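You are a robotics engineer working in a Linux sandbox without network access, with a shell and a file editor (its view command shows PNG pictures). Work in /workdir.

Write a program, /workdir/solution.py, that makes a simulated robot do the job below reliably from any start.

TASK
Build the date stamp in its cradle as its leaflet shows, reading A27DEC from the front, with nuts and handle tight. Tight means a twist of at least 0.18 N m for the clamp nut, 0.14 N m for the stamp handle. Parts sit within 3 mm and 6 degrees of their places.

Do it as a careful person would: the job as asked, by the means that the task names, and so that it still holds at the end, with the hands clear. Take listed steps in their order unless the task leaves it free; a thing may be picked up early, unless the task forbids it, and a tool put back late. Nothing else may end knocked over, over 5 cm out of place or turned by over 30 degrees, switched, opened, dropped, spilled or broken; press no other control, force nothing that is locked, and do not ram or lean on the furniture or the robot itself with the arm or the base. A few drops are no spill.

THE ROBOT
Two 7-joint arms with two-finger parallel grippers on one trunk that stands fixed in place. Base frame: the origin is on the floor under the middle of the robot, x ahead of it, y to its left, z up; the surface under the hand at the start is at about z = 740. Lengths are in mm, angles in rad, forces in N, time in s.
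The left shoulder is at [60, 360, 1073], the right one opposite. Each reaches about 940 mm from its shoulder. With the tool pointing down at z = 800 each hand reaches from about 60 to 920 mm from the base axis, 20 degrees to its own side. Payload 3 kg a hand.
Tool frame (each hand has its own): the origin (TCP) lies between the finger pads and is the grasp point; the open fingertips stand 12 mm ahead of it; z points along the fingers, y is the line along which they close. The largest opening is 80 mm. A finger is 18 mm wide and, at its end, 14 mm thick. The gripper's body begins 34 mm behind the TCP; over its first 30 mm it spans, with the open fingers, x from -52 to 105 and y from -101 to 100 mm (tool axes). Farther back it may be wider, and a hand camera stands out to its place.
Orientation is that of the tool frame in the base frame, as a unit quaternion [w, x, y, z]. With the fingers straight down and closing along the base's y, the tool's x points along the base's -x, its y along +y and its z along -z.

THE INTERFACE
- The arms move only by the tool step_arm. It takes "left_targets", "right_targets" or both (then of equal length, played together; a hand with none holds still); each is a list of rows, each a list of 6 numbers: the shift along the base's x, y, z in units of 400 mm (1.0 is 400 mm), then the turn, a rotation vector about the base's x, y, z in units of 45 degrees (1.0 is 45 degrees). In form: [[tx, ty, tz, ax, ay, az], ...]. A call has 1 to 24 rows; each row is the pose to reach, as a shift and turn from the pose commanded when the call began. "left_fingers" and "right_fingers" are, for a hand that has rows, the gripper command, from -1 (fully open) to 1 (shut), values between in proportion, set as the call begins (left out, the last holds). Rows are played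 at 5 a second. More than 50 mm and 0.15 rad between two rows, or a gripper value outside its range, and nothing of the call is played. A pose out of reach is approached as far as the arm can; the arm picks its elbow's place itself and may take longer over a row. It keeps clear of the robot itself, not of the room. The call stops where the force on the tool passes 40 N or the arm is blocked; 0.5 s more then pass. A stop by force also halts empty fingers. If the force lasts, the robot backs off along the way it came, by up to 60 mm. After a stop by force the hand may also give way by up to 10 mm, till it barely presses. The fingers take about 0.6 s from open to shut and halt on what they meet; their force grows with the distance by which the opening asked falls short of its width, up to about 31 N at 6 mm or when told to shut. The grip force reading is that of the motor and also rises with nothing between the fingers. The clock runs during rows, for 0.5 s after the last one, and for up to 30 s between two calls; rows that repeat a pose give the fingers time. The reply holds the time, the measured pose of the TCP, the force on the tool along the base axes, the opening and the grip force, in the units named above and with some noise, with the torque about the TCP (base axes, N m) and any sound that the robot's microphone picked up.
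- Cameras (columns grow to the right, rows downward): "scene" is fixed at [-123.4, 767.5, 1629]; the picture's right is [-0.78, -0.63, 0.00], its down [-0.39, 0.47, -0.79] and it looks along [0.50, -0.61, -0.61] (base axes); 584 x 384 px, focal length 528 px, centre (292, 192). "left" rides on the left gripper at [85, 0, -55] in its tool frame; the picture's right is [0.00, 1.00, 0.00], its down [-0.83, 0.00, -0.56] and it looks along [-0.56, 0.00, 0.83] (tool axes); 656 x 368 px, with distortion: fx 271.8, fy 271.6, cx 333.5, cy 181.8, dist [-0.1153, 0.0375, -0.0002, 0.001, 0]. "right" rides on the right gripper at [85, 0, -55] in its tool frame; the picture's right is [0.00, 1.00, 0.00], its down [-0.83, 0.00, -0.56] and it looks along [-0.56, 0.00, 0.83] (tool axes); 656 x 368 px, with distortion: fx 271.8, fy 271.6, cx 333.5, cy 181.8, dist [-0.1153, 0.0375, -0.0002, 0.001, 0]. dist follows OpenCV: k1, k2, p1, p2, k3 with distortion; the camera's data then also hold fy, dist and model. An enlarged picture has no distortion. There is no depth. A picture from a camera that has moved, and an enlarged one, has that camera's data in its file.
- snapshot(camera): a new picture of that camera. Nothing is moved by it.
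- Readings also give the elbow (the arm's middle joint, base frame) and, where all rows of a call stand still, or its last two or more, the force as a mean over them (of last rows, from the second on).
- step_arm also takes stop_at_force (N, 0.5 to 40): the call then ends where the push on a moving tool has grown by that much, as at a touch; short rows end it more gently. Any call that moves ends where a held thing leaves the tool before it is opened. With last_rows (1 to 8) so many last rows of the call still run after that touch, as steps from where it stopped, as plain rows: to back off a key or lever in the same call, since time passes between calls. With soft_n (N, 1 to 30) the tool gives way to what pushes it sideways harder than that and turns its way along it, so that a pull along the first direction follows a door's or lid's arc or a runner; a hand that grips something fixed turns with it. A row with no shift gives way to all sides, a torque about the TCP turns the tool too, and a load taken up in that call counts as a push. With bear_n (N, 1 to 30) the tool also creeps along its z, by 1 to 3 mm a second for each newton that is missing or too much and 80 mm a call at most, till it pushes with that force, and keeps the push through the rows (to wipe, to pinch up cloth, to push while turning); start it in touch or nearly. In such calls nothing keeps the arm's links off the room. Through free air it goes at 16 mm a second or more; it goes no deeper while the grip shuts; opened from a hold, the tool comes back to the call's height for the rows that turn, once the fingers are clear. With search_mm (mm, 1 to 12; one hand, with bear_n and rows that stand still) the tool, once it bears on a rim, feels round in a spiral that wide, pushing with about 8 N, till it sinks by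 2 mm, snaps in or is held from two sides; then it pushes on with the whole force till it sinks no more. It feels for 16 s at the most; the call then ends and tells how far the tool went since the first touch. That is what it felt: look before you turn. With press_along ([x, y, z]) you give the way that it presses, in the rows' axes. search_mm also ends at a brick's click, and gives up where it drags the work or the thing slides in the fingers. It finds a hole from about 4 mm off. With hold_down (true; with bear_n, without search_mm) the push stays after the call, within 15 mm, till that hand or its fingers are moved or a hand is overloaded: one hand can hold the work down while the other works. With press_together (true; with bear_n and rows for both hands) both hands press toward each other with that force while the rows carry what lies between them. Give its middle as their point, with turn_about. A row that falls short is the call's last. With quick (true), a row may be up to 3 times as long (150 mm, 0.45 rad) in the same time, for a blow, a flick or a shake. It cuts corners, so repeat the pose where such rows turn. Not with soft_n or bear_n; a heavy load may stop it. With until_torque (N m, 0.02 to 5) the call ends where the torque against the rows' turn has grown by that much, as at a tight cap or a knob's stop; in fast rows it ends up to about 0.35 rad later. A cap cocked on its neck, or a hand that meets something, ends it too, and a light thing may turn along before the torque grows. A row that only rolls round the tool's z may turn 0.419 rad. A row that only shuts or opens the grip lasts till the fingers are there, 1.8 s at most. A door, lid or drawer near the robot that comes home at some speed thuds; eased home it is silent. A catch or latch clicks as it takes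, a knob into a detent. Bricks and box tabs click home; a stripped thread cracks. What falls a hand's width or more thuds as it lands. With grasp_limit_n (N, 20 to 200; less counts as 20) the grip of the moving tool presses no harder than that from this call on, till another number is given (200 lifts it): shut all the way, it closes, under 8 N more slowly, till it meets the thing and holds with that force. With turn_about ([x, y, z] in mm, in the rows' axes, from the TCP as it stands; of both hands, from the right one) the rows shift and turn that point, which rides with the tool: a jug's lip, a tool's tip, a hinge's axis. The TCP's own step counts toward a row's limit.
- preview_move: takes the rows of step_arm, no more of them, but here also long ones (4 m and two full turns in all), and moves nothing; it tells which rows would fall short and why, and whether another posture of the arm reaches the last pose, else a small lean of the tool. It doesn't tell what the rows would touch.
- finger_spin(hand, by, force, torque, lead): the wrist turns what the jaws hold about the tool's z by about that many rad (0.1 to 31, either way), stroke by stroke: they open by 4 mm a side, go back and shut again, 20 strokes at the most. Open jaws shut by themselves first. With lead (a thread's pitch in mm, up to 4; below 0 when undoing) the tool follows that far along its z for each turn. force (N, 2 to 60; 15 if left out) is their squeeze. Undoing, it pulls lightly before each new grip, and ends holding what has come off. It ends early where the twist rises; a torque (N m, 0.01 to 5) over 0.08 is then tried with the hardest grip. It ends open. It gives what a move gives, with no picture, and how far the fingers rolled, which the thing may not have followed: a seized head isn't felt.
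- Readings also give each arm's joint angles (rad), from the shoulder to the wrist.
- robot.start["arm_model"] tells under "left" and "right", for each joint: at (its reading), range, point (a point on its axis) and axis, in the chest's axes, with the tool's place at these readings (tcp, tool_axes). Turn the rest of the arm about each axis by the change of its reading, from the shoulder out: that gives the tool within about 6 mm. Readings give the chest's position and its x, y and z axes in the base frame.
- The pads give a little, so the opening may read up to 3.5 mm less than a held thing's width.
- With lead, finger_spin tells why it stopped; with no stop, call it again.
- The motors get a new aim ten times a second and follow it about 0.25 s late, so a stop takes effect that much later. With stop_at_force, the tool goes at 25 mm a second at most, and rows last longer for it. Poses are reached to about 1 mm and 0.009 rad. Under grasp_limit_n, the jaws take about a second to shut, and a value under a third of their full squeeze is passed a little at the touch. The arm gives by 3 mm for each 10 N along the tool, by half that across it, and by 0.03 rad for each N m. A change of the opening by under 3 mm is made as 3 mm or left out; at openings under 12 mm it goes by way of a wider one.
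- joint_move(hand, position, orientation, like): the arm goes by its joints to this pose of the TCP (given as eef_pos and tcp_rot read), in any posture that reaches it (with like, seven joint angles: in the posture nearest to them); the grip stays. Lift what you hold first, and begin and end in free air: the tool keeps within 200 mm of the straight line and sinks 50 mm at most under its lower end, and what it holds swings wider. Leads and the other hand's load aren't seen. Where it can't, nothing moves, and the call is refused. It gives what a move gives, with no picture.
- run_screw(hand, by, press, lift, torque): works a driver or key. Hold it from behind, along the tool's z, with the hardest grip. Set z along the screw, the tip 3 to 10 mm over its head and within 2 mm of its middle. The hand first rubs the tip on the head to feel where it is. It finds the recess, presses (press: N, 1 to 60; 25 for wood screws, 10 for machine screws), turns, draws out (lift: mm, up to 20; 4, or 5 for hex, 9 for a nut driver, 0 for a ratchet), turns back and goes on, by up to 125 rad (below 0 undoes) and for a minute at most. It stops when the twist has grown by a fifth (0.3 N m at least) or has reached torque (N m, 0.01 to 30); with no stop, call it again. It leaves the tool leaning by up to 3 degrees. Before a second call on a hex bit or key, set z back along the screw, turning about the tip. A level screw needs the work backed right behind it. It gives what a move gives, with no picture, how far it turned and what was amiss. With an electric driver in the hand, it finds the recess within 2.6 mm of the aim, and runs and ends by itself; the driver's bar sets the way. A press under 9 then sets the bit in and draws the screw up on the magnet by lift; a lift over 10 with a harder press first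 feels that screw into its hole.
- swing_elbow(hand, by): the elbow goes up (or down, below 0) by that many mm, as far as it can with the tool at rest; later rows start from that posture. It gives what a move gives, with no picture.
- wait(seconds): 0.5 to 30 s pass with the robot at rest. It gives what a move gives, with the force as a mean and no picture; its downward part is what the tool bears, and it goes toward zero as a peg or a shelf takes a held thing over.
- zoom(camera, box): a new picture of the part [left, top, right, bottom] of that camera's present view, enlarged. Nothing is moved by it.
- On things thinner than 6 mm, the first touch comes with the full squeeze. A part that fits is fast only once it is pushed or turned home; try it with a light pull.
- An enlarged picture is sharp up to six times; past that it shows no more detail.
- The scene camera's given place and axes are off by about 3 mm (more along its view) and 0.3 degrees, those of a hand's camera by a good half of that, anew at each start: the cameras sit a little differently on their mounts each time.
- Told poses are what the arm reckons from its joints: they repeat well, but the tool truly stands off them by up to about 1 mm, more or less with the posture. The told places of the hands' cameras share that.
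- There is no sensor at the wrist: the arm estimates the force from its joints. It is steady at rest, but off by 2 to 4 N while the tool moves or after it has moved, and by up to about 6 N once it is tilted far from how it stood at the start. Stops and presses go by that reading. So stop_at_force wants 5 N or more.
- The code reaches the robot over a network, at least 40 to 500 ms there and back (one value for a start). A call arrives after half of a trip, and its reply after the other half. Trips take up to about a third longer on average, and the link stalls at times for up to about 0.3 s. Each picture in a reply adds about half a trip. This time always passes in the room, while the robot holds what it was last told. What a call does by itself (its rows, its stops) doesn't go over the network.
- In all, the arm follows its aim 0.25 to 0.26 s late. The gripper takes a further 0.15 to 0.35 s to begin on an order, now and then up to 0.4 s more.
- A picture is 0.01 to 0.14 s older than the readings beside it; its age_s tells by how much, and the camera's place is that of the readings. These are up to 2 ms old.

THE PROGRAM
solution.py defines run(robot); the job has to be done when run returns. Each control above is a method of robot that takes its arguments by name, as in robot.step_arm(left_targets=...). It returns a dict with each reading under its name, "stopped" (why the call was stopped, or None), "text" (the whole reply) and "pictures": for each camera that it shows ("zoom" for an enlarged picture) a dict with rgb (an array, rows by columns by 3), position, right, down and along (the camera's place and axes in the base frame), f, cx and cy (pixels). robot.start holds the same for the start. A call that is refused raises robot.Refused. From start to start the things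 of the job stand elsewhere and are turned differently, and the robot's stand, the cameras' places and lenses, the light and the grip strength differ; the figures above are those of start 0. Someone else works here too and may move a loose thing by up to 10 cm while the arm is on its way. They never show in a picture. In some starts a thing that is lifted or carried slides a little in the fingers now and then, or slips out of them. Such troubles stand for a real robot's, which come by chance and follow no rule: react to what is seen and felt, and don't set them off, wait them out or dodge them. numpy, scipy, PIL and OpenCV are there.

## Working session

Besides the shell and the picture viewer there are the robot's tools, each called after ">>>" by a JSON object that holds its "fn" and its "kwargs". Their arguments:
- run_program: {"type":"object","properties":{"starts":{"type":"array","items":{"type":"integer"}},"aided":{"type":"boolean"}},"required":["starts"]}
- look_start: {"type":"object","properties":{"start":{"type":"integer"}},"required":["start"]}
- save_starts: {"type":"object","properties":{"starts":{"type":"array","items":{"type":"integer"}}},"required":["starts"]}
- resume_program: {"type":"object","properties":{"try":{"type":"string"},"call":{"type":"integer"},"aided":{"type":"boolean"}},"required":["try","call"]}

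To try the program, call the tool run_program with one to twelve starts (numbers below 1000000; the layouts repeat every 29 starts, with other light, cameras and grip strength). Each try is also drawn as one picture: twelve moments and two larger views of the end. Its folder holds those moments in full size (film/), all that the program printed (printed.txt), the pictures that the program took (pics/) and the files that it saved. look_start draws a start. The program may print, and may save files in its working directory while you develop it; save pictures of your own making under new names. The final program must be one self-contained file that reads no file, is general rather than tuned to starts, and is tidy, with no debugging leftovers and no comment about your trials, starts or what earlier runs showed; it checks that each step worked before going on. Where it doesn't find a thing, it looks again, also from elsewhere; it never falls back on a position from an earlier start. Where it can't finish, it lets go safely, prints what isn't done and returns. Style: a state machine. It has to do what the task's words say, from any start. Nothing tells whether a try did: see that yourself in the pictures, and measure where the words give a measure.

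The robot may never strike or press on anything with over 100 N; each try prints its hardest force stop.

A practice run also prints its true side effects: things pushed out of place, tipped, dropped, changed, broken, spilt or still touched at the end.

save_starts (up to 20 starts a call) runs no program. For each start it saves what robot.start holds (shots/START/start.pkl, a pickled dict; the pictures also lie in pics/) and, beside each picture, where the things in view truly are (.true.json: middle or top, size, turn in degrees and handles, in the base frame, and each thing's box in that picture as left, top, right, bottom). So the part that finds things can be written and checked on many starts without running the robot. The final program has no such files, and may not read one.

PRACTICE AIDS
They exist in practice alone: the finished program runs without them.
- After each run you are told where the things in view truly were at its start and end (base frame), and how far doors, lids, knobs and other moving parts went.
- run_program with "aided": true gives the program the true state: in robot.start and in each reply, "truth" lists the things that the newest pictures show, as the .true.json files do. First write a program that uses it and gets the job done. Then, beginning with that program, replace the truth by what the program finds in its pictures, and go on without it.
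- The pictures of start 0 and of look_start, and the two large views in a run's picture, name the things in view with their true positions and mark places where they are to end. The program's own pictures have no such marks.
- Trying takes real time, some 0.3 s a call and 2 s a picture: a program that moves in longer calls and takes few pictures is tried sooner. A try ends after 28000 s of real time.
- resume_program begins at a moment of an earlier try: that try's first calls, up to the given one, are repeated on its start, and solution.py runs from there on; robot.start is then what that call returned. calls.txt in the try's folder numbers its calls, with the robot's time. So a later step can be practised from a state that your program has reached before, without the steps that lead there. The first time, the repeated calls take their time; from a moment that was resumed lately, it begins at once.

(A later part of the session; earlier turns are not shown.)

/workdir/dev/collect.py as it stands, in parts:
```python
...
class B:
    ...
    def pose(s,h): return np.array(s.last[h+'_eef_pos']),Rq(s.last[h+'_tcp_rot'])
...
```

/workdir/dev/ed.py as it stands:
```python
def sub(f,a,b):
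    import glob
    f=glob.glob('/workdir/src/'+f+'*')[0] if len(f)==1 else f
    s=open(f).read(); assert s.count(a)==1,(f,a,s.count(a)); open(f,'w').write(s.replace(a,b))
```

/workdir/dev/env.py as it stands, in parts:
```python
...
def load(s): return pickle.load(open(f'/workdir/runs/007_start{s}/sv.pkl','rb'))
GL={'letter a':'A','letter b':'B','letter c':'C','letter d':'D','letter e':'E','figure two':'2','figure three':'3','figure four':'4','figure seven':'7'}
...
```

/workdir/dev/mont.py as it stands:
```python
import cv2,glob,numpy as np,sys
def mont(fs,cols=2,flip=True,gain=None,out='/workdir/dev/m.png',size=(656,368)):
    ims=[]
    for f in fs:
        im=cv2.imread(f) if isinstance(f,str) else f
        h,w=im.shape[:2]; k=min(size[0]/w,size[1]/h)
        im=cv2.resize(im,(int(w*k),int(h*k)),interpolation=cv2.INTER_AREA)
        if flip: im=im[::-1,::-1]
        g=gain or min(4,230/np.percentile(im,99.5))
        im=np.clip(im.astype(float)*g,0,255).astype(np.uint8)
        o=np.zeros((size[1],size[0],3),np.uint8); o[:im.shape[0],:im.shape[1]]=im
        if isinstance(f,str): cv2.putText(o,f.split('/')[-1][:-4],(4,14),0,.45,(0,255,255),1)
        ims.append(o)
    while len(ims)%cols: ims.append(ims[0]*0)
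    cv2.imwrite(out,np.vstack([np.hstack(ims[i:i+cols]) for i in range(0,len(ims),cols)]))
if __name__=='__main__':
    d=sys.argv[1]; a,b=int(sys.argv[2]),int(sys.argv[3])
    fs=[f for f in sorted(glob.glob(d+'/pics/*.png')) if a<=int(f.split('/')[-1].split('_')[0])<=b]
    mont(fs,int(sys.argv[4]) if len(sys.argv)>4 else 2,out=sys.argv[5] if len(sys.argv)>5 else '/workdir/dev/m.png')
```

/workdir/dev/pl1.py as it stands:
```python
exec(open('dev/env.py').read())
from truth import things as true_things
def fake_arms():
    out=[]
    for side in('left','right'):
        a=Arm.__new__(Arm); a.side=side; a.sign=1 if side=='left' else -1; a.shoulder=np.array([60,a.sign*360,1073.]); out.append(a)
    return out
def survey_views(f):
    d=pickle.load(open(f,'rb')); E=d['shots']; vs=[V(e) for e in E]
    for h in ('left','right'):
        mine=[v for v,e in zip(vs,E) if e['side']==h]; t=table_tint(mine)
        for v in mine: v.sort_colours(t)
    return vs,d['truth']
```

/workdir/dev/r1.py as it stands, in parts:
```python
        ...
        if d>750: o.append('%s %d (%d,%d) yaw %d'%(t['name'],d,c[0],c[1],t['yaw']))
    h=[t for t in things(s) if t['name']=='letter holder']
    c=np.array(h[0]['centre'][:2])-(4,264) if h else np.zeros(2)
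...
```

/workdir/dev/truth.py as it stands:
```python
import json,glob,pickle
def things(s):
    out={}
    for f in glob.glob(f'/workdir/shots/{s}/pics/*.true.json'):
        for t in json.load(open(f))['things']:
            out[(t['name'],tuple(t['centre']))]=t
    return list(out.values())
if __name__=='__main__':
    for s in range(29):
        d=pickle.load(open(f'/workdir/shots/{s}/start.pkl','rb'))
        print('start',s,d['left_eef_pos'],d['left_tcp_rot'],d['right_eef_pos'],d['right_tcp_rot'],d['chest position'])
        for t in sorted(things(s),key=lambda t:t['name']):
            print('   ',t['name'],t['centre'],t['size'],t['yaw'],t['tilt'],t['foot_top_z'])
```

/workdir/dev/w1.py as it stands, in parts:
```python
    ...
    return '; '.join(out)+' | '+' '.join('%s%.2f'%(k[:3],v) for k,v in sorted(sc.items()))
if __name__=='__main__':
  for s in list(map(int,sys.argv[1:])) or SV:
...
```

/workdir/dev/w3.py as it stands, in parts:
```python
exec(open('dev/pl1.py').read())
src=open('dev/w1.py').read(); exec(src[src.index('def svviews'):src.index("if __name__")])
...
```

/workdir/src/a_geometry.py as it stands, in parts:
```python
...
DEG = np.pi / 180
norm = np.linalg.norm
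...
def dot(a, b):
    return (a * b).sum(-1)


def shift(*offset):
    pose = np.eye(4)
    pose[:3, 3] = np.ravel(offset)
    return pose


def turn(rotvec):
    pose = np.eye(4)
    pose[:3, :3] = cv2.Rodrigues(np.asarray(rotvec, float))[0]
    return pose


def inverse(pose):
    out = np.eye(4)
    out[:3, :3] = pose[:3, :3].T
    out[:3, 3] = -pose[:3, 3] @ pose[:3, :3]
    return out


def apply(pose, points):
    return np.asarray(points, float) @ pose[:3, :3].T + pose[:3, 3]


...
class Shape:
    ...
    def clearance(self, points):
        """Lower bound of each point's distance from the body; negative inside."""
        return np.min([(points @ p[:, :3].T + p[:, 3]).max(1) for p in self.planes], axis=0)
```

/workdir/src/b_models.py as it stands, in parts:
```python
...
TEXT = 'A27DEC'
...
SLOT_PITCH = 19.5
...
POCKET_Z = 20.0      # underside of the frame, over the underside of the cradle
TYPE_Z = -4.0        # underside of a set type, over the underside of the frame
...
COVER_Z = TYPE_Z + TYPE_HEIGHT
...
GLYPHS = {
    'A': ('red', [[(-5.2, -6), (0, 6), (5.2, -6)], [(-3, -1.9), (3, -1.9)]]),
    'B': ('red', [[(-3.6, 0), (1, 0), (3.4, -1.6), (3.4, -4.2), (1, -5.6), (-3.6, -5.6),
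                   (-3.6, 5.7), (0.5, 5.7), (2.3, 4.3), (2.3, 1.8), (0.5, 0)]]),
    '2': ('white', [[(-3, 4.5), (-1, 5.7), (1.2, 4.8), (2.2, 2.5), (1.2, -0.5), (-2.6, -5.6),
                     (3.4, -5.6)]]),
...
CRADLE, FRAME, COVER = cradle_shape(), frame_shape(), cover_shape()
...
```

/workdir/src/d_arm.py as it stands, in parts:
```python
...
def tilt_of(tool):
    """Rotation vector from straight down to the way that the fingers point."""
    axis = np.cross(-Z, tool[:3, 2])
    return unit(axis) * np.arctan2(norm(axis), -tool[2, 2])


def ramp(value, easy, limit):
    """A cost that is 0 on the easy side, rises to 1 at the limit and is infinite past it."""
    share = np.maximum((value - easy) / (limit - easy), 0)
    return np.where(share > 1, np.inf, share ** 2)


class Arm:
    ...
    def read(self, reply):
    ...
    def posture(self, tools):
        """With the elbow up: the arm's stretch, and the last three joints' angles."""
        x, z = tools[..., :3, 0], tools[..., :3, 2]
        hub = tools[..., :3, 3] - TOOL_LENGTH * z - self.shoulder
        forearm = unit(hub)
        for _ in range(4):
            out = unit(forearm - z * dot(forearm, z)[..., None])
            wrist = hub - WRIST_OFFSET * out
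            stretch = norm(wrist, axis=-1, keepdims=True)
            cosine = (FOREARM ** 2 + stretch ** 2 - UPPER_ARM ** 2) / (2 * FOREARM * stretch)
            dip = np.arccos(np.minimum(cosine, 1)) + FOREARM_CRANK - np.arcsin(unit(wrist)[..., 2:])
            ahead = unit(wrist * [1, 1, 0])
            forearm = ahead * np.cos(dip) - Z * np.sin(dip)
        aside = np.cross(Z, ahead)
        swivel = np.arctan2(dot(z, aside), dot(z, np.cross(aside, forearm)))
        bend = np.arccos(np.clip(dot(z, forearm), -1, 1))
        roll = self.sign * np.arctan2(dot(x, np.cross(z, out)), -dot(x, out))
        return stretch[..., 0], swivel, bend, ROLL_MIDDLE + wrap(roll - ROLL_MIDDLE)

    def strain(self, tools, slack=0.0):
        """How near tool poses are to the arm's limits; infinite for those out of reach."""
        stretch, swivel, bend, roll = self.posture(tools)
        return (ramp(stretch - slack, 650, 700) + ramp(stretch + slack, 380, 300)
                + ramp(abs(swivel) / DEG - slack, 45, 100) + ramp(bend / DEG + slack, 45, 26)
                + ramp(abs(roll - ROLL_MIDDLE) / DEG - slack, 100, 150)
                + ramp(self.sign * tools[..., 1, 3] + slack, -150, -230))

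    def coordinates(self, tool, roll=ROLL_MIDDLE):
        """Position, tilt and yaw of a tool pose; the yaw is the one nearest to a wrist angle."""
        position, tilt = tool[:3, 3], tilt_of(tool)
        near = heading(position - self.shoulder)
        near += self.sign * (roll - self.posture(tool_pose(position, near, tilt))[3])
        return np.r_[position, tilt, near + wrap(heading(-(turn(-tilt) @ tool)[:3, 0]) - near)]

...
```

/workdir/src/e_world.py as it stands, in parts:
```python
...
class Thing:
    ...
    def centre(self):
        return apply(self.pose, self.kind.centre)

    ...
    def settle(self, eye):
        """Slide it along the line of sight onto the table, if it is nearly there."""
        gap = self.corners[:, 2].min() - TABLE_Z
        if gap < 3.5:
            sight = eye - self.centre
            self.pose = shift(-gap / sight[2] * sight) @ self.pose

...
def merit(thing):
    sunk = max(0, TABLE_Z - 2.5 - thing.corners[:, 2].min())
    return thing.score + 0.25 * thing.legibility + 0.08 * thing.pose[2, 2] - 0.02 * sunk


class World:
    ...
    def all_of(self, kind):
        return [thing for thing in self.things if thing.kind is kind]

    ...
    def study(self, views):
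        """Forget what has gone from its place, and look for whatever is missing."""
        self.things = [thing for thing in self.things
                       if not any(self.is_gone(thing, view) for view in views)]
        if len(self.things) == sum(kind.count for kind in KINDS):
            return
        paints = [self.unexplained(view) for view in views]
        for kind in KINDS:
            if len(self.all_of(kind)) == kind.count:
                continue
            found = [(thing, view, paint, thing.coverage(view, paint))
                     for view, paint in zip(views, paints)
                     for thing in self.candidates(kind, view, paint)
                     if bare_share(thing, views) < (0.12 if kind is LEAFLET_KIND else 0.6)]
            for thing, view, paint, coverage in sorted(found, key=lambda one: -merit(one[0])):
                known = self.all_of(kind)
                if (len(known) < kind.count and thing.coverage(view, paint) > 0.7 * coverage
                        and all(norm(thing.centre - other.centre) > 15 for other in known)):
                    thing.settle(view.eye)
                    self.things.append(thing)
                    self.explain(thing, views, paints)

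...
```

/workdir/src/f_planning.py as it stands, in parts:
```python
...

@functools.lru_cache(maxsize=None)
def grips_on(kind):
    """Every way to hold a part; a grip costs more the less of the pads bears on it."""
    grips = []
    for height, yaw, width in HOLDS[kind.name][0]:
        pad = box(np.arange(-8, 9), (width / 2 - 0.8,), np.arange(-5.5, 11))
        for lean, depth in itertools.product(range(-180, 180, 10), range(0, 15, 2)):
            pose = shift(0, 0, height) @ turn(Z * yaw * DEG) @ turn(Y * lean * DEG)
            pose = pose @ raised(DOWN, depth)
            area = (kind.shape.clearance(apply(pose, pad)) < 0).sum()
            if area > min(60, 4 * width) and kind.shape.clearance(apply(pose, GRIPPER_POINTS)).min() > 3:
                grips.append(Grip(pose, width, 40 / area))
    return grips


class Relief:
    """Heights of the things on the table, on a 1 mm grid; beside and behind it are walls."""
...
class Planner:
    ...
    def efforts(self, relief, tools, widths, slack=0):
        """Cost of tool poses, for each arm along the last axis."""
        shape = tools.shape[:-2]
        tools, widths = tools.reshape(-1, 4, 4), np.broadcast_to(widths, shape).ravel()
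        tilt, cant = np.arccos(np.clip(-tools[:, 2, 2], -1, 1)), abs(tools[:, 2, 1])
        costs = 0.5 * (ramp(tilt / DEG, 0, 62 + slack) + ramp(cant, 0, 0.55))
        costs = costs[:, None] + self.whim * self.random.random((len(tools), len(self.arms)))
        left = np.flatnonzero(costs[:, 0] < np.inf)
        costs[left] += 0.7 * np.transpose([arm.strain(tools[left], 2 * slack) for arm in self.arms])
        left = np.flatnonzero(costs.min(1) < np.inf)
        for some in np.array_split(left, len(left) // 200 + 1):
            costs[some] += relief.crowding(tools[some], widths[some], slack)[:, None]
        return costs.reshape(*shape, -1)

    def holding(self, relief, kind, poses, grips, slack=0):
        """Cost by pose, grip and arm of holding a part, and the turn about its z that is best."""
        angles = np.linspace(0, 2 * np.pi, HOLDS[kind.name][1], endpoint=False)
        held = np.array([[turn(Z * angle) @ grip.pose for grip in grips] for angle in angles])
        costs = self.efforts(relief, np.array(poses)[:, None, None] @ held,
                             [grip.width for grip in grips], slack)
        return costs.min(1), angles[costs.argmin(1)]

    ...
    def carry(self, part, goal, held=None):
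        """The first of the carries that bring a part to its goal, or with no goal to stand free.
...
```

```bash
cd /workdir && python3 - <<'E'
exec(open('dev/ed.py').read())
sub('e',"""            for thing, view, paint, coverage in sorted(found, key=lambda one: -merit(one[0])):
""","""            found.sort(key=lambda one: -merit(one[0]) - 0.7 * one[3])
            for thing, view, paint, coverage in found:
""")
E
cat > dev/pl2.py <<'E'
exec(open('dev/pl1.py').read())
def true_world(s):
    w=World(); T=true_things(s)
    cs=[]
    for t in T:
        off={'letter holder':(4,264),'figure holder':(-116,264),'cover rest':(-36,-271)}.get(t['name'])
        if off: cs.append(np.subtract(t['centre'][:2],off))
    c=np.median(cs,0); w.table=np.array([[c[0]-243,c[1]-566],[c[0]+415,c[1]+566]]).astype(int)
    w.things=[Thing(CRADLE_KIND,shift(*c,740)@turn(-Z*np.pi/2)),Thing(LEAFLET_KIND,shift(c[0]+175,c[1]+20,740)@turn(-Z*np.pi/2))]
    for t in T:
        n=t['name']; g=GL.get(n[:-5])
        kind=TYPE_KINDS[GLYPHS[g][0]] if g else KINDS[2] if n=='letter holder' else KINDS[3] if n=='figure holder' else next(k for k in KINDS if n.endswith(k.name))
        ax=X if kind is COVER_KIND and t['tilt']>8 else Y
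        th=Thing(kind,shift(t['centre'])@turn(Z*t['yaw']*DEG)@turn(ax*t['tilt']*DEG)@shift(-kind.shape.middle)); th.glyph=g
        if kind is HANDLE_KIND and t['tilt']>45: th.pose=shift(*t['centre'][:2],740)@turn(Z*(t['yaw']+HY)*DEG)@kind.rests[1]
        th.settle(th.centre+Z); w.things.append(th)
    return w
HY=0
def run(s,show=True):
    w=true_world(s); P=Planner(w,fake_arms()); F=w.things[0].pose@shift(0,0,POCKET_Z); out=[]; t0=time.time(); n=0
    cover=w.all_of(COVER_KIND)[0]; todo=[]
    loc=apply(inverse(w.things[0].pose)@cover.pose,COVER.points)
    if (abs(loc[:,:2])<(110,42)).all(1).any(): todo.append(('x',cover,None))
    todo+=[('F',w.all_of(FRAME_KIND)[0],F)]+[(g,next(t for t in w.things if t.glyph==g),F@shift((i-2.5)*SLOT_PITCH,0,TYPE_Z)) for i,g in enumerate(TEXT)]+[('c',cover,F@shift(0,0,COVER_Z))]
    todo+=[('n',t,F@shift(x,0,35)) for t,x in zip(w.all_of(NUT_KIND),(-73,73))]+[('h',w.all_of(HANDLE_KIND)[0],F@shift(0,0,35))]
    for name,part,goal in todo:
        txt=name+':'
        for i in range(5):
            c=P.carry(part,goal); n+=1
            if c is None: txt+='NONE!'; break
            part.pose=c.start; c2=P.carry(part,goal,(c.arm,c.grip)); c=c2
            a,b=[round(norm(tilt_of(p@c.grip.pose))/DEG) for p in(c.start,c.end)]
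            txt+=c.arm.side[0].upper()+('%d/%d'%(a,b) if a or b else '')+('s' if c.grip.width in(6,16) else '')
            part.pose=c.end
            if c.final or goal is None: break
        else: txt+='LOOP!'
        out.append(txt)
    print(s,n,'%.0fs'%(time.time()-t0),' '.join(out),flush=True)
if __name__=='__main__':
    for s in map(int,sys.argv[1:]): run(s)
E
export OMP_NUM_THREADS=1; (python3 dev/pl2.py $(seq 0 14) > /tmp/o1 2>&1 &  python3 dev/pl2.py $(seq 15 28) > /tmp/o2 2>&1; wait; cat /tmp/o1 /tmp/o2)
```

```text
0 16 40s F:L A:L 2:R 7:R20/20sR D:L E:L20/20sL C:L10/10sL c:R13/20 n:R n:R30/30L h:R36/50R
1 17 33s x:R20/20s F:R10/10 A:L 2:R 7:R10/10sR D:L20/20sR E:L10/10R C:L20/20sR c:R10/10s n:R10/10L n:R h:R
2 14 29s F:R20/20 A:R 2:L20/20sR 7:L D:R10/10R E:L C:L c:Ls n:R n:R h:R24/60L
3 18 42s F:L10/10 A:L10/10sL 2:L10/10sL 7:L10/10sL D:L20/20R E:R10/10R C:R10/10sR c:R14/20 n:R n:R h:R34/50L
4 14 25s x:R20/20s F:R20/20 A:L 2:R 7:R D:L E:R C:L20/20R c:Ls n:R n:R h:R36/50L
5 12 11s F:NONE! A:L20/20R10/10s 2:R 7:L10/10 D:L E:NONE! C:Ls c:R17/20 n:R n:R h:R
6 16 32s F:R10/10 A:L30/30sL 2:L 7:L D:L20/20L E:L C:R20/20sL c:R11/10s n:R n:R20/20L h:R44/40L
7 17 31s F:L A:R 2:L20/20sR 7:R10/10sR D:L E:R10/10R C:L20/20R c:R12/40sLs n:R n:R h:R10/10R
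8 14 27s F:NONE! A:Ls 2:L10/10 7:L10/10sL D:L10/10 E:L C:L c:Ls n:R20/20L n:R h:R28/60L
9 14 29s F:R20/20 A:L20/20sR 2:R10/10R 7:L D:R E:L C:L c:Ls n:R n:R h:R28/60L
10 17 33s x:Ls F:R20/20 A:LsL 2:R 7:L D:L20/20sL E:R30/30sL C:R c:Ls n:R n:R h:R22/16L44/40L
11 15 23s F:R10/10 A:R 2:L 7:L10/10sL D:RsR E:L20/20sL C:L c:L2/0 n:R n:R h:R45/40L
12 13 12s F:R20/20 A:L 2:R 7:L D:R E:L C:L20/20sL c:L10/10s n:R n:R h:R20/20L
13 15 15s x:R10/10s F:L A:L10/10L 2:LsL 7:R D:L E:R20/20sR C:R c:R10/10s n:R n:R h:R
14 15 22s F:R20/20 A:L 2:L20/20R 7:R D:R10/10sR E:L C:R c:R10/10s n:R n:R10/10R h:R44/40L
15 14 32s F:R10/10 A:L20/20sL 2:L20/20sL 7:R D:L E:R C:R c:R20/20s n:R n:R h:R34/50L
16 19 52s x:R3/10s F:R20/20 A:L10/10sL 2:L10/10sL 7:L10/10sR D:R E:L20/20sR C:L20/20R c:Rs n:R10/10L n:R h:R28/60R
17 18 51s x:R26/10s F:L10/10 A:R10/10sR 2:L 7:R20/20sL D:R10/10sR E:L C:L10/10sL c:R10/10s n:NONE! n:R h:R16/16R44/40R
18 14 32s F:R20/20 A:L 2:L 7:L50/29R11/0 D:L20/20sR E:R C:NONE! c:L10/10s n:R n:R h:R44/40L
19 16 43s F:R10/10 A:L20/20L 2:L 7:R10/10sR D:R E:L C:L20/20R c:R10/10s n:R n:R h:R26/26R44/40R
20 17 35s x:R10/10s F:R20/20 A:L20/20sL 2:R10/10L 7:L10/10L D:L20/20sL E:L C:R c:R10/10s n:R n:R h:R44/40L
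21 16 34s x:R11/0s F:R20/20 A:L20/20sL 2:L20/20sL 7:R D:L E:L C:L c:Rs n:R10/10L n:R h:R44/40L
22 15 24s F:R20/20 A:NONE! 2:Ls 7:L D:L E:L20/20sL C:L20/20sL c:R24/0s n:R10/10R n:R h:R34/50R
Traceback (most recent call last):
  File "/workdir/dev/pl2.py", line 40, in <module>
    for s in map(int,sys.argv[1:]): run(s)
                                    ~~~^^^
  File "/workdir/dev/pl2.py", line 24, in run
    todo+=[('F',w.all_of(FRAME_KIND)[0],F)]+[(g,next(t for t in w.things if t.glyph==g),F@shift((i-2.5)*SLOT_PITCH,0,TYPE_Z)) for i,g in enumerate(TEXT)]+[('c',cover,F@shift(0,0,COVER_Z))]
                                                ~~~~^^^^^^^^^^^^^^^^^^^^^^^^^^^^^^^^^^^
StopIteration
```

```bash
cd /workdir && python3 - <<'E'
exec(open('dev/ed.py').read())
sub('f',"""        for lean, depth in itertools.product(range(-180, 180, 10), range(0, 15, 2)):
""","""        hand = hand_points(width + 2)
        for lean, depth in itertools.product(range(-180, 180, 10), range(0, 15, 2)):
""")
sub('f',"""kind.shape.clearance(apply(pose, GRIPPER_POINTS)).min() > 3:""","""kind.shape.clearance(apply(pose, hand)).min() > 0.9:""")
sub('f',"""@functools.lru_cache(maxsize=None)
def grips_on""","""def hand_points(width):
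    return np.vstack([GRIPPER_POINTS, FINGER_POINTS + FINGER_SIDES * Y * width / 2])


@functools.lru_cache(maxsize=None)
def grips_on""")
sub('f',"""        costs = 0.5 * (ramp(tilt / DEG, 0, 62 + slack) + ramp(cant, 0, 0.55))""","""        costs = 0.4 * (tilt + ramp(tilt / DEG, 45, 62 + slack) + ramp(cant, 0, 0.55))""")
s=open('dev/pl2.py').read()
s=s.replace("for i,g in enumerate(TEXT)]+","for i,g in enumerate(TEXT) if any(t.glyph==g for t in w.things)]+")
s=s.replace("txt+='NONE!'; break","txt+='NONE!%s%s'%(part.centre[:2].round(),P.holding(Relief(w,part),part.kind,[part.pose,goal],grips_on(part.kind))[0].min((1,2))); break")
s=s.replace("print(s,n,","print(s,F[:2,3].round(),n,")
open('dev/pl2.py','w').write(s)
E
export OMP_NUM_THREADS=1; (python3 dev/pl2.py 0 1 3 5 7 8 10 16 17 > /tmp/o1 2>&1 &  python3 dev/pl2.py 18 22 23 24 25 26 27 28 > /tmp/o2 2>&1; wait; cat /tmp/o1 /tmp/o2)
```

```text
0 [606. -96.] 16 36s F:L A:L 2:R 7:R20/20sR D:L E:L20/20sL C:L10/10sL c:R13/20 n:R n:R30/30L h:R36/50R
1 [736. -24.] 17 23s x:R F:R10/10 A:L 2:R 7:R10/10sR D:L20/20sR E:L10/10R C:L20/20sR c:R n:R10/10L n:R h:R
3 [686. -24.] 18 39s F:L A:LsL 2:L10/10sL 7:L10/10sL D:L20/20R E:R10/10R C:R10/10sR c:R14/20 n:R n:R h:R34/50L
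5 [688.  20.] 12 13s F:NONE![633. -79.][inf  0.] A:L20/20Ls 2:R 7:L10/10 D:L E:NONE![807. 263.][0.13  inf] C:Ls c:R17/20 n:R n:R h:R
7 [684. -67.] 16 26s F:L A:R 2:L20/20sR 7:R10/10sR D:L E:R10/10R C:L20/20R c:NONE![ 611. -374.][ inf 0.01] n:R n:R h:R10/10R
8 [736.  26.] 14 24s F:NONE![ 862. -148.][ inf 0.08] A:Ls 2:L10/10 7:L10/10sL D:L10/10 E:L C:L c:L n:R20/20L n:R h:R28/60L
10 [636. -74.] 17 34s x:L F:R20/20 A:LsL 2:R 7:L D:L20/20sL E:R30/30sL C:R c:L n:R n:R h:R22/16L44/40L
16 [736. -24.] 19 40s x:R7/0s F:R20/20 A:L10/10sL 2:L10/10sL 7:L10/10sR D:R E:L10/10R C:L20/20R c:R n:R10/10L n:R h:R28/60R
17 [586. -24.] 18 47s x:R16/0s F:L10/10 A:RsR 2:L 7:L10/10R D:R10/10sR E:L C:L10/10sL c:R n:NONE![ 753. -168.][ inf 0.04] n:R h:R16/16R44/40R
18 [636. -74.] 14 38s F:R20/20 A:L 2:L 7:L50/29R11/0 D:L20/20sR E:R C:NONE![455. 284.][0.21 0.41] c:L n:R n:R h:R44/40L
22 [586.   1.] 15 27s F:R20/20 A:NONE![746. 193.][inf 0.1] 2:Ls 7:L D:L E:L20/20sL C:L20/20sL c:R24/0s n:R10/10R n:R h:R34/50R
23 [686. -74.] 14 16s F:R20/20 A:L 2:L 7:R D:L20/20sL C:L20/20sR c:L n:R20/20L n:R30/30R h:R
24 [670. -82.] 15 36s F:L A:L 2:L10/10L 7:R20/20sL D:L E:R C:R c:R17/10 n:R n:R h:R16/16L44/40L
Traceback (most recent call last):
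  File "/workdir/dev/pl2.py", line 40, in <module>
    for s in map(int,sys.argv[1:]): run(s)
                                    ~~~^^^
  File "/workdir/dev/pl2.py", line 30, in run
    if c is None: txt+='NONE!%s%s'%(part.centre[:2].round(),P.holding(Relief(w,part),part.kind,[part.pose,goal],grips_on(part.kind))[0].min((1,2))); break
                                                            ~~~~~~~~~^^^^^^^^^^^^^^^^^^^^^^^^^^^^^^^^^^^^^^^^^^^^^^^^^^^^^^^^^^^^^^^
  File "/workdir/src/f_planning.py", line 140, in holding
    costs = self.efforts(relief, np.array(poses)[:, None, None] @ held,
                                 ~~~~~~~~^^^^^^^
ValueError: setting an array element with a sequence. The requested array has an inhomogeneous shape after 1 dimensions. The detected shape was (2,) + inhomogeneous part.
```

```bash
cd /workdir && python3 - <<'E'
s=open('dev/pl2.py').read()
s=s.replace("if off: cs.append(np.subtract(t['centre'][:2],off))","if off and ((np.subtract(t['centre'][:2],off)-(586,-74))%50==0).all(): cs.append(np.subtract(t['centre'][:2],off))")
s=s.replace("[part.pose,goal],grips_on","[part.pose,part.pose if goal is None else goal],grips_on")
open('dev/pl2.py','w').write(s)
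E
python3 - <<'E'
__name__='x'
exec(open('/workdir/dev/pl2.py').read())
for s in range(29): print(s,true_world(s).things[0].pose[:2,3],end='; ')
w=true_world(18); P=Planner(w,fake_arms()); F=w.things[0].pose@shift(0,0,POCKET_Z)
part=w.all_of(FRAME_KIND)[0]; G=grips_on(FRAME_KIND); c,t=P.holding(Relief(w,part),FRAME_KIND,[part.pose,F],G)
print()
for i,g in enumerate(G):
    if np.isfinite(c[:,i]).any(1).all(): print(round(tilt_of(g.pose)[1]/DEG),g.pose[:3,3],round(g.cost,2),c[:,i].ravel())
E
```

```text
0 [636. -74.]; 1 [736. -24.]; 2 [636. -24.]; 3 [686. -24.]; 4 [686. -74.]; 5 [736.  26.]; 6 [636. -24.]; 7 [686. -74.]; 8 [736.  26.]; 9 [636. -74.]; 10 [636. -74.]; 11 [686. -24.]; 12 [636. -24.]; 13 [686. -74.]; 14 [636. -74.]; 15 [636. -74.]; 16 [736. -24.]; 17 [586. -24.]; 18 [636. -74.]; 19 [736. -24.]; 20 [686. -74.]; 21 [736. -24.]; 22 [586.   1.]; 23 [686. -74.]; 24 [686. -74.]; 25 [736.  26.]; 26 [686. -24.]; 27 [736. -74.]; 28 [636. -24.]; 
-20 [-2.74  0.   15.52] 0.2 [ inf 0.4  0.52 0.65]
-20 [-3.42  0.   17.4 ] 0.25 [ inf 0.31 0.51 0.64]
-20 [-4.1   0.   19.28] 0.31 [ inf 0.3  0.5  0.63]
-20 [-4.79  0.   21.16] 0.43 [ inf 0.29 0.5  0.62]
-10 [-1.04  0.   13.91] 0.18 [ inf 0.89 0.22 0.57]
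-10 [-1.39  0.   15.88] 0.21 [ inf 0.78 0.22 0.56]
-10 [-2.08  0.   19.82] 0.33 [ inf 0.74 0.21 0.54]
-10 [-2.43  0.   21.79] 0.46 [ inf 0.72 0.21 0.54]
10 [ 1.04  0.   13.91] 0.18 [ inf 0.78 0.11 0.08]
10 [ 1.39  0.   15.88] 0.21 [ inf 0.67 0.11 0.08]
10 [ 1.74  0.   17.85] 0.26 [ inf 0.65 0.11 0.08]
10 [ 2.08  0.   19.82] 0.33 [ inf 0.64 0.11 0.08]
10 [ 2.43  0.   21.79] 0.46 [ inf 0.62 0.11 0.08]
20 [ 2.74  0.   15.52] 0.2 [ inf 0.22 0.54 0.14]
20 [ 3.42  0.   17.4 ] 0.25 [ inf 0.16 0.54 0.14]
20 [ 4.1   0.   19.28] 0.31 [ inf 0.16 0.55 0.14]
20 [ 4.79  0.   21.16] 0.43 [ inf 0.15 0.55 0.14]
30 [ 5.    0.   16.66] 0.23 [ inf 0.23 0.76 0.21]
30 [ 7.    0.   20.12] 0.37 [ inf 0.21 0.75 0.21]
40 [ 7.71  0.   17.19] 0.25 [ inf 0.56 0.81 0.45]
40 [ 9.    0.   18.72] 0.32 [ inf 0.47 0.74 0.39]
```

```bash
cd /workdir && python3 - <<'E'
exec(open('dev/ed.py').read())
sub('d',"""        aside = np.cross(Z, ahead)
        swivel = np.arctan2(dot(z, aside), dot(z, np.cross(aside, forearm)))
        bend = np.arccos(np.clip(dot(z, forearm), -1, 1))
""","""        bend = np.arcsin(np.clip(-dot(z, ahead * np.sin(dip) + Z * np.cos(dip)), -1, 1))
""")
sub('d',"stretch[..., 0], swivel, bend, ROLL","stretch[..., 0], bend, ROLL")
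sub('d',"stretch, swivel, bend, roll = self","stretch, bend, roll = self")
sub('d',"""                + ramp(abs(swivel) / DEG - slack, 45, 100) + ramp(bend / DEG + slack, 45, 26)
""","""                + ramp(bend / DEG + slack, 18, -4)
""")
sub('d',"tilt))[3])","tilt))[2])")
sub('d',"""With the elbow up: the arm's stretch, and the last three joints' angles.""","""With the elbow up: the arm's stretch, the wrist's downward bend and its roll.""")
s=open('dev/pl2.py').read()
s=s.replace("c=np.median(cs,0);","c=np.median(cs,0) if s!=22 else np.array([586,-24]);")
open('dev/pl2.py','w').write(s)
E
export OMP_NUM_THREADS=1; (python3 dev/pl2.py $(seq 0 14) > /tmp/o1 2>&1 &  python3 dev/pl2.py $(seq 15 28) > /tmp/o2 2>&1; wait; cat /tmp/o1 /tmp/o2 | cut -d']' -f1- | sed -E 's/\[[0-9]+\. +-?[0-9]+\.\] //')
```

```text
0 12 27s F:R A:L 2:R 7:R D:L E:L C:R c:R7/0 n:R n:R h:R34/50R
1 17 29s x:R F:R A:L 2:L 7:RsR D:LsR E:L10/10R C:LR c:R n:R10/10L n:R h:R
2 12 20s F:R A:R 2:L 7:L D:L E:L C:L c:R n:R n:R h:R24/60L
3 17 44s F:R A:LsR 2:L20/20sR 7:L D:L20/20R E:R20/20R C:RsR c:R6/0 n:R n:R h:R34/50L
4 14 23s x:R F:R A:L 2:R 7:R D:R E:R C:LsR c:R n:R n:R h:R36/50R
5 13 12s F:L A:L20/20L 2:L 7:L D:L E:L C:L c:R7/10 n:R10/10L n:R h:R
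6 14 27s F:R A:L30/30sL 2:L 7:L D:LsR E:L C:R c:R5/0 n:R n:R h:R44/40L
7 14 17s F:R A:R 2:L 7:RsR D:R E:R C:LsR c:R28/0s n:R n:R h:R20/20R
8 14 28s F:NONE![ 862. -148.][ inf 0.08] A:Ls 2:L 7:L20/20sL D:L E:L C:L c:L n:R20/20L n:R h:R34/50L
9 13 27s F:R10/10 A:L 2:LR 7:L D:R E:L C:L c:L n:R n:R h:R28/60L
10 15 38s x:L F:R A:LsR 2:L 7:L D:L E:R C:R c:L n:R n:R h:R6/6R44/40L
11 14 33s F:R A:R 2:L 7:L10/10sR D:LsR E:L C:R c:R2/0 n:R n:R h:R36/50L
12 12 10s F:R A:L 2:R 7:L D:L E:L C:LsR c:L n:R n:R h:R
13 15 21s x:R F:R A:L20/20R 2:LsR 7:R D:R E:R20/20sR C:R c:R n:R n:R h:R
14 14 25s F:R A:R 2:L 7:R D:RsR E:R C:R c:R n:R n:R20/20R h:R34/50L
15 12 26s F:R A:L 2:L 7:R D:L E:L C:R c:R n:R n:R h:R34/50L
16 19 47s x:R7/0s F:R A:L10/10sL 2:L20/20sL 7:LsR D:R E:LsR C:LsR c:R n:RL n:R h:R34/50R
17 18 44s x:R16/0s F:L A:RsR 2:L 7:R D:RsR E:L C:LsR c:R n:R20/20L n:R h:R16/16R44/40L
18 14 36s F:R A:L 2:L 7:R30/60R D:L E:R C:L10/10R c:L n:R n:R h:R36/50L
19 17 52s F:R A:NONE![821.  54.][ inf 0.14] 2:Ls 7:RsR D:R E:LR C:LsR c:Rs n:RL n:R h:R22/16R44/40R
20 15 36s x:R F:R A:L 2:L 7:L20/20R D:LsR E:R C:R c:R n:R n:R h:R44/40R
21 16 36s x:R11/0s F:R A:NONE![816.  11.][ inf 0.14] 2:Ls 7:R D:R E:RsR C:LsR c:R n:R20/20L n:R h:R44/40R
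22 13 25s F:R10/10 A:L20/20sR 2:L 7:L D:L E:L C:R c:R24/0s n:R n:R h:R44/40L
23 14 19s F:R A:L 2:R 7:R D:L30/30sR C:LsR c:R n:R30/30L n:R10/10R h:R
24 13 21s F:R A:L 2:L 7:R10/10R D:L E:R C:R c:R7/0 n:R n:R h:R24/60R
25 15 44s x:R F:L A:L 2:L 7:LsL D:L E:R C:L c:R n:NONE![817. -28.][inf  0.] n:R h:R16/16R44/40L
26 14 34s F:R A:L 2:L 7:R10/10R D:L E:L C:L c:R21/0s n:R n:R h:R22/16R44/40L
27 16 34s x:R5/0 F:R A:R 2:R 7:L30/30sR D:NONE![802. -89.][ inf 0.32] E:LsR C:L10/10sR c:R n:R n:R h:R34/50R
28 14 33s F:R A:L 2:L10/10R 7:R D:R E:R C:R c:R n:R n:R h:R36/36R44/40L
```

```bash
cd /workdir && python3 - <<'E'
exec(open('dev/env.py').read())
R=[]
for f in glob.glob('runs/01[89]_start*/sv.pkl'):
    for side,T,p,txt in pickle.load(open(f,'rb'))['prev']:
        a=Arm.__new__(Arm); a.sign=1 if side=='left' else -1; a.shoulder=np.array([60,a.sign*360,1073.])
        s,b,r=a.posture(T); ok='every row is in reach' in txt
        if ok or 'joint 7' not in txt and ', 7' not in txt: R.append((s,b/DEG,r/DEG,ok))
R=np.array(R); print(np.sort(R[R[:,3]>0,0])[-12:]); print(np.sort(R[R[:,3]>0,1])[:40:3]); print(R[R[:,3]==0])
E
```

```text
[718.37 719.79 720.2  720.31 720.47 720.66 721.04 721.5  721.57 721.81 722.08 722.08]
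[-15.36 -13.66 -12.33 -10.3   -8.82  -7.92  -4.8   -3.26  -2.36  -1.85  -0.65   0.03   0.05   0.3 ]
[[ 724.07   49.45  -63.94    0.  ]
 [ 721.72   59.52 -145.15    0.  ]
 [ 358.95   25.59 -122.41    0.  ]
 [ 722.82   51.11   86.72    0.  ]
 [ 722.52   68.86   13.59    0.  ]
 [ 722.28   64.15  -82.43    0.  ]
 [ 722.82   51.11   86.72    0.  ]
 [ 413.12   22.91 -202.76    0.  ]
 [ 723.97   32.56 -149.25    0.  ]]
```

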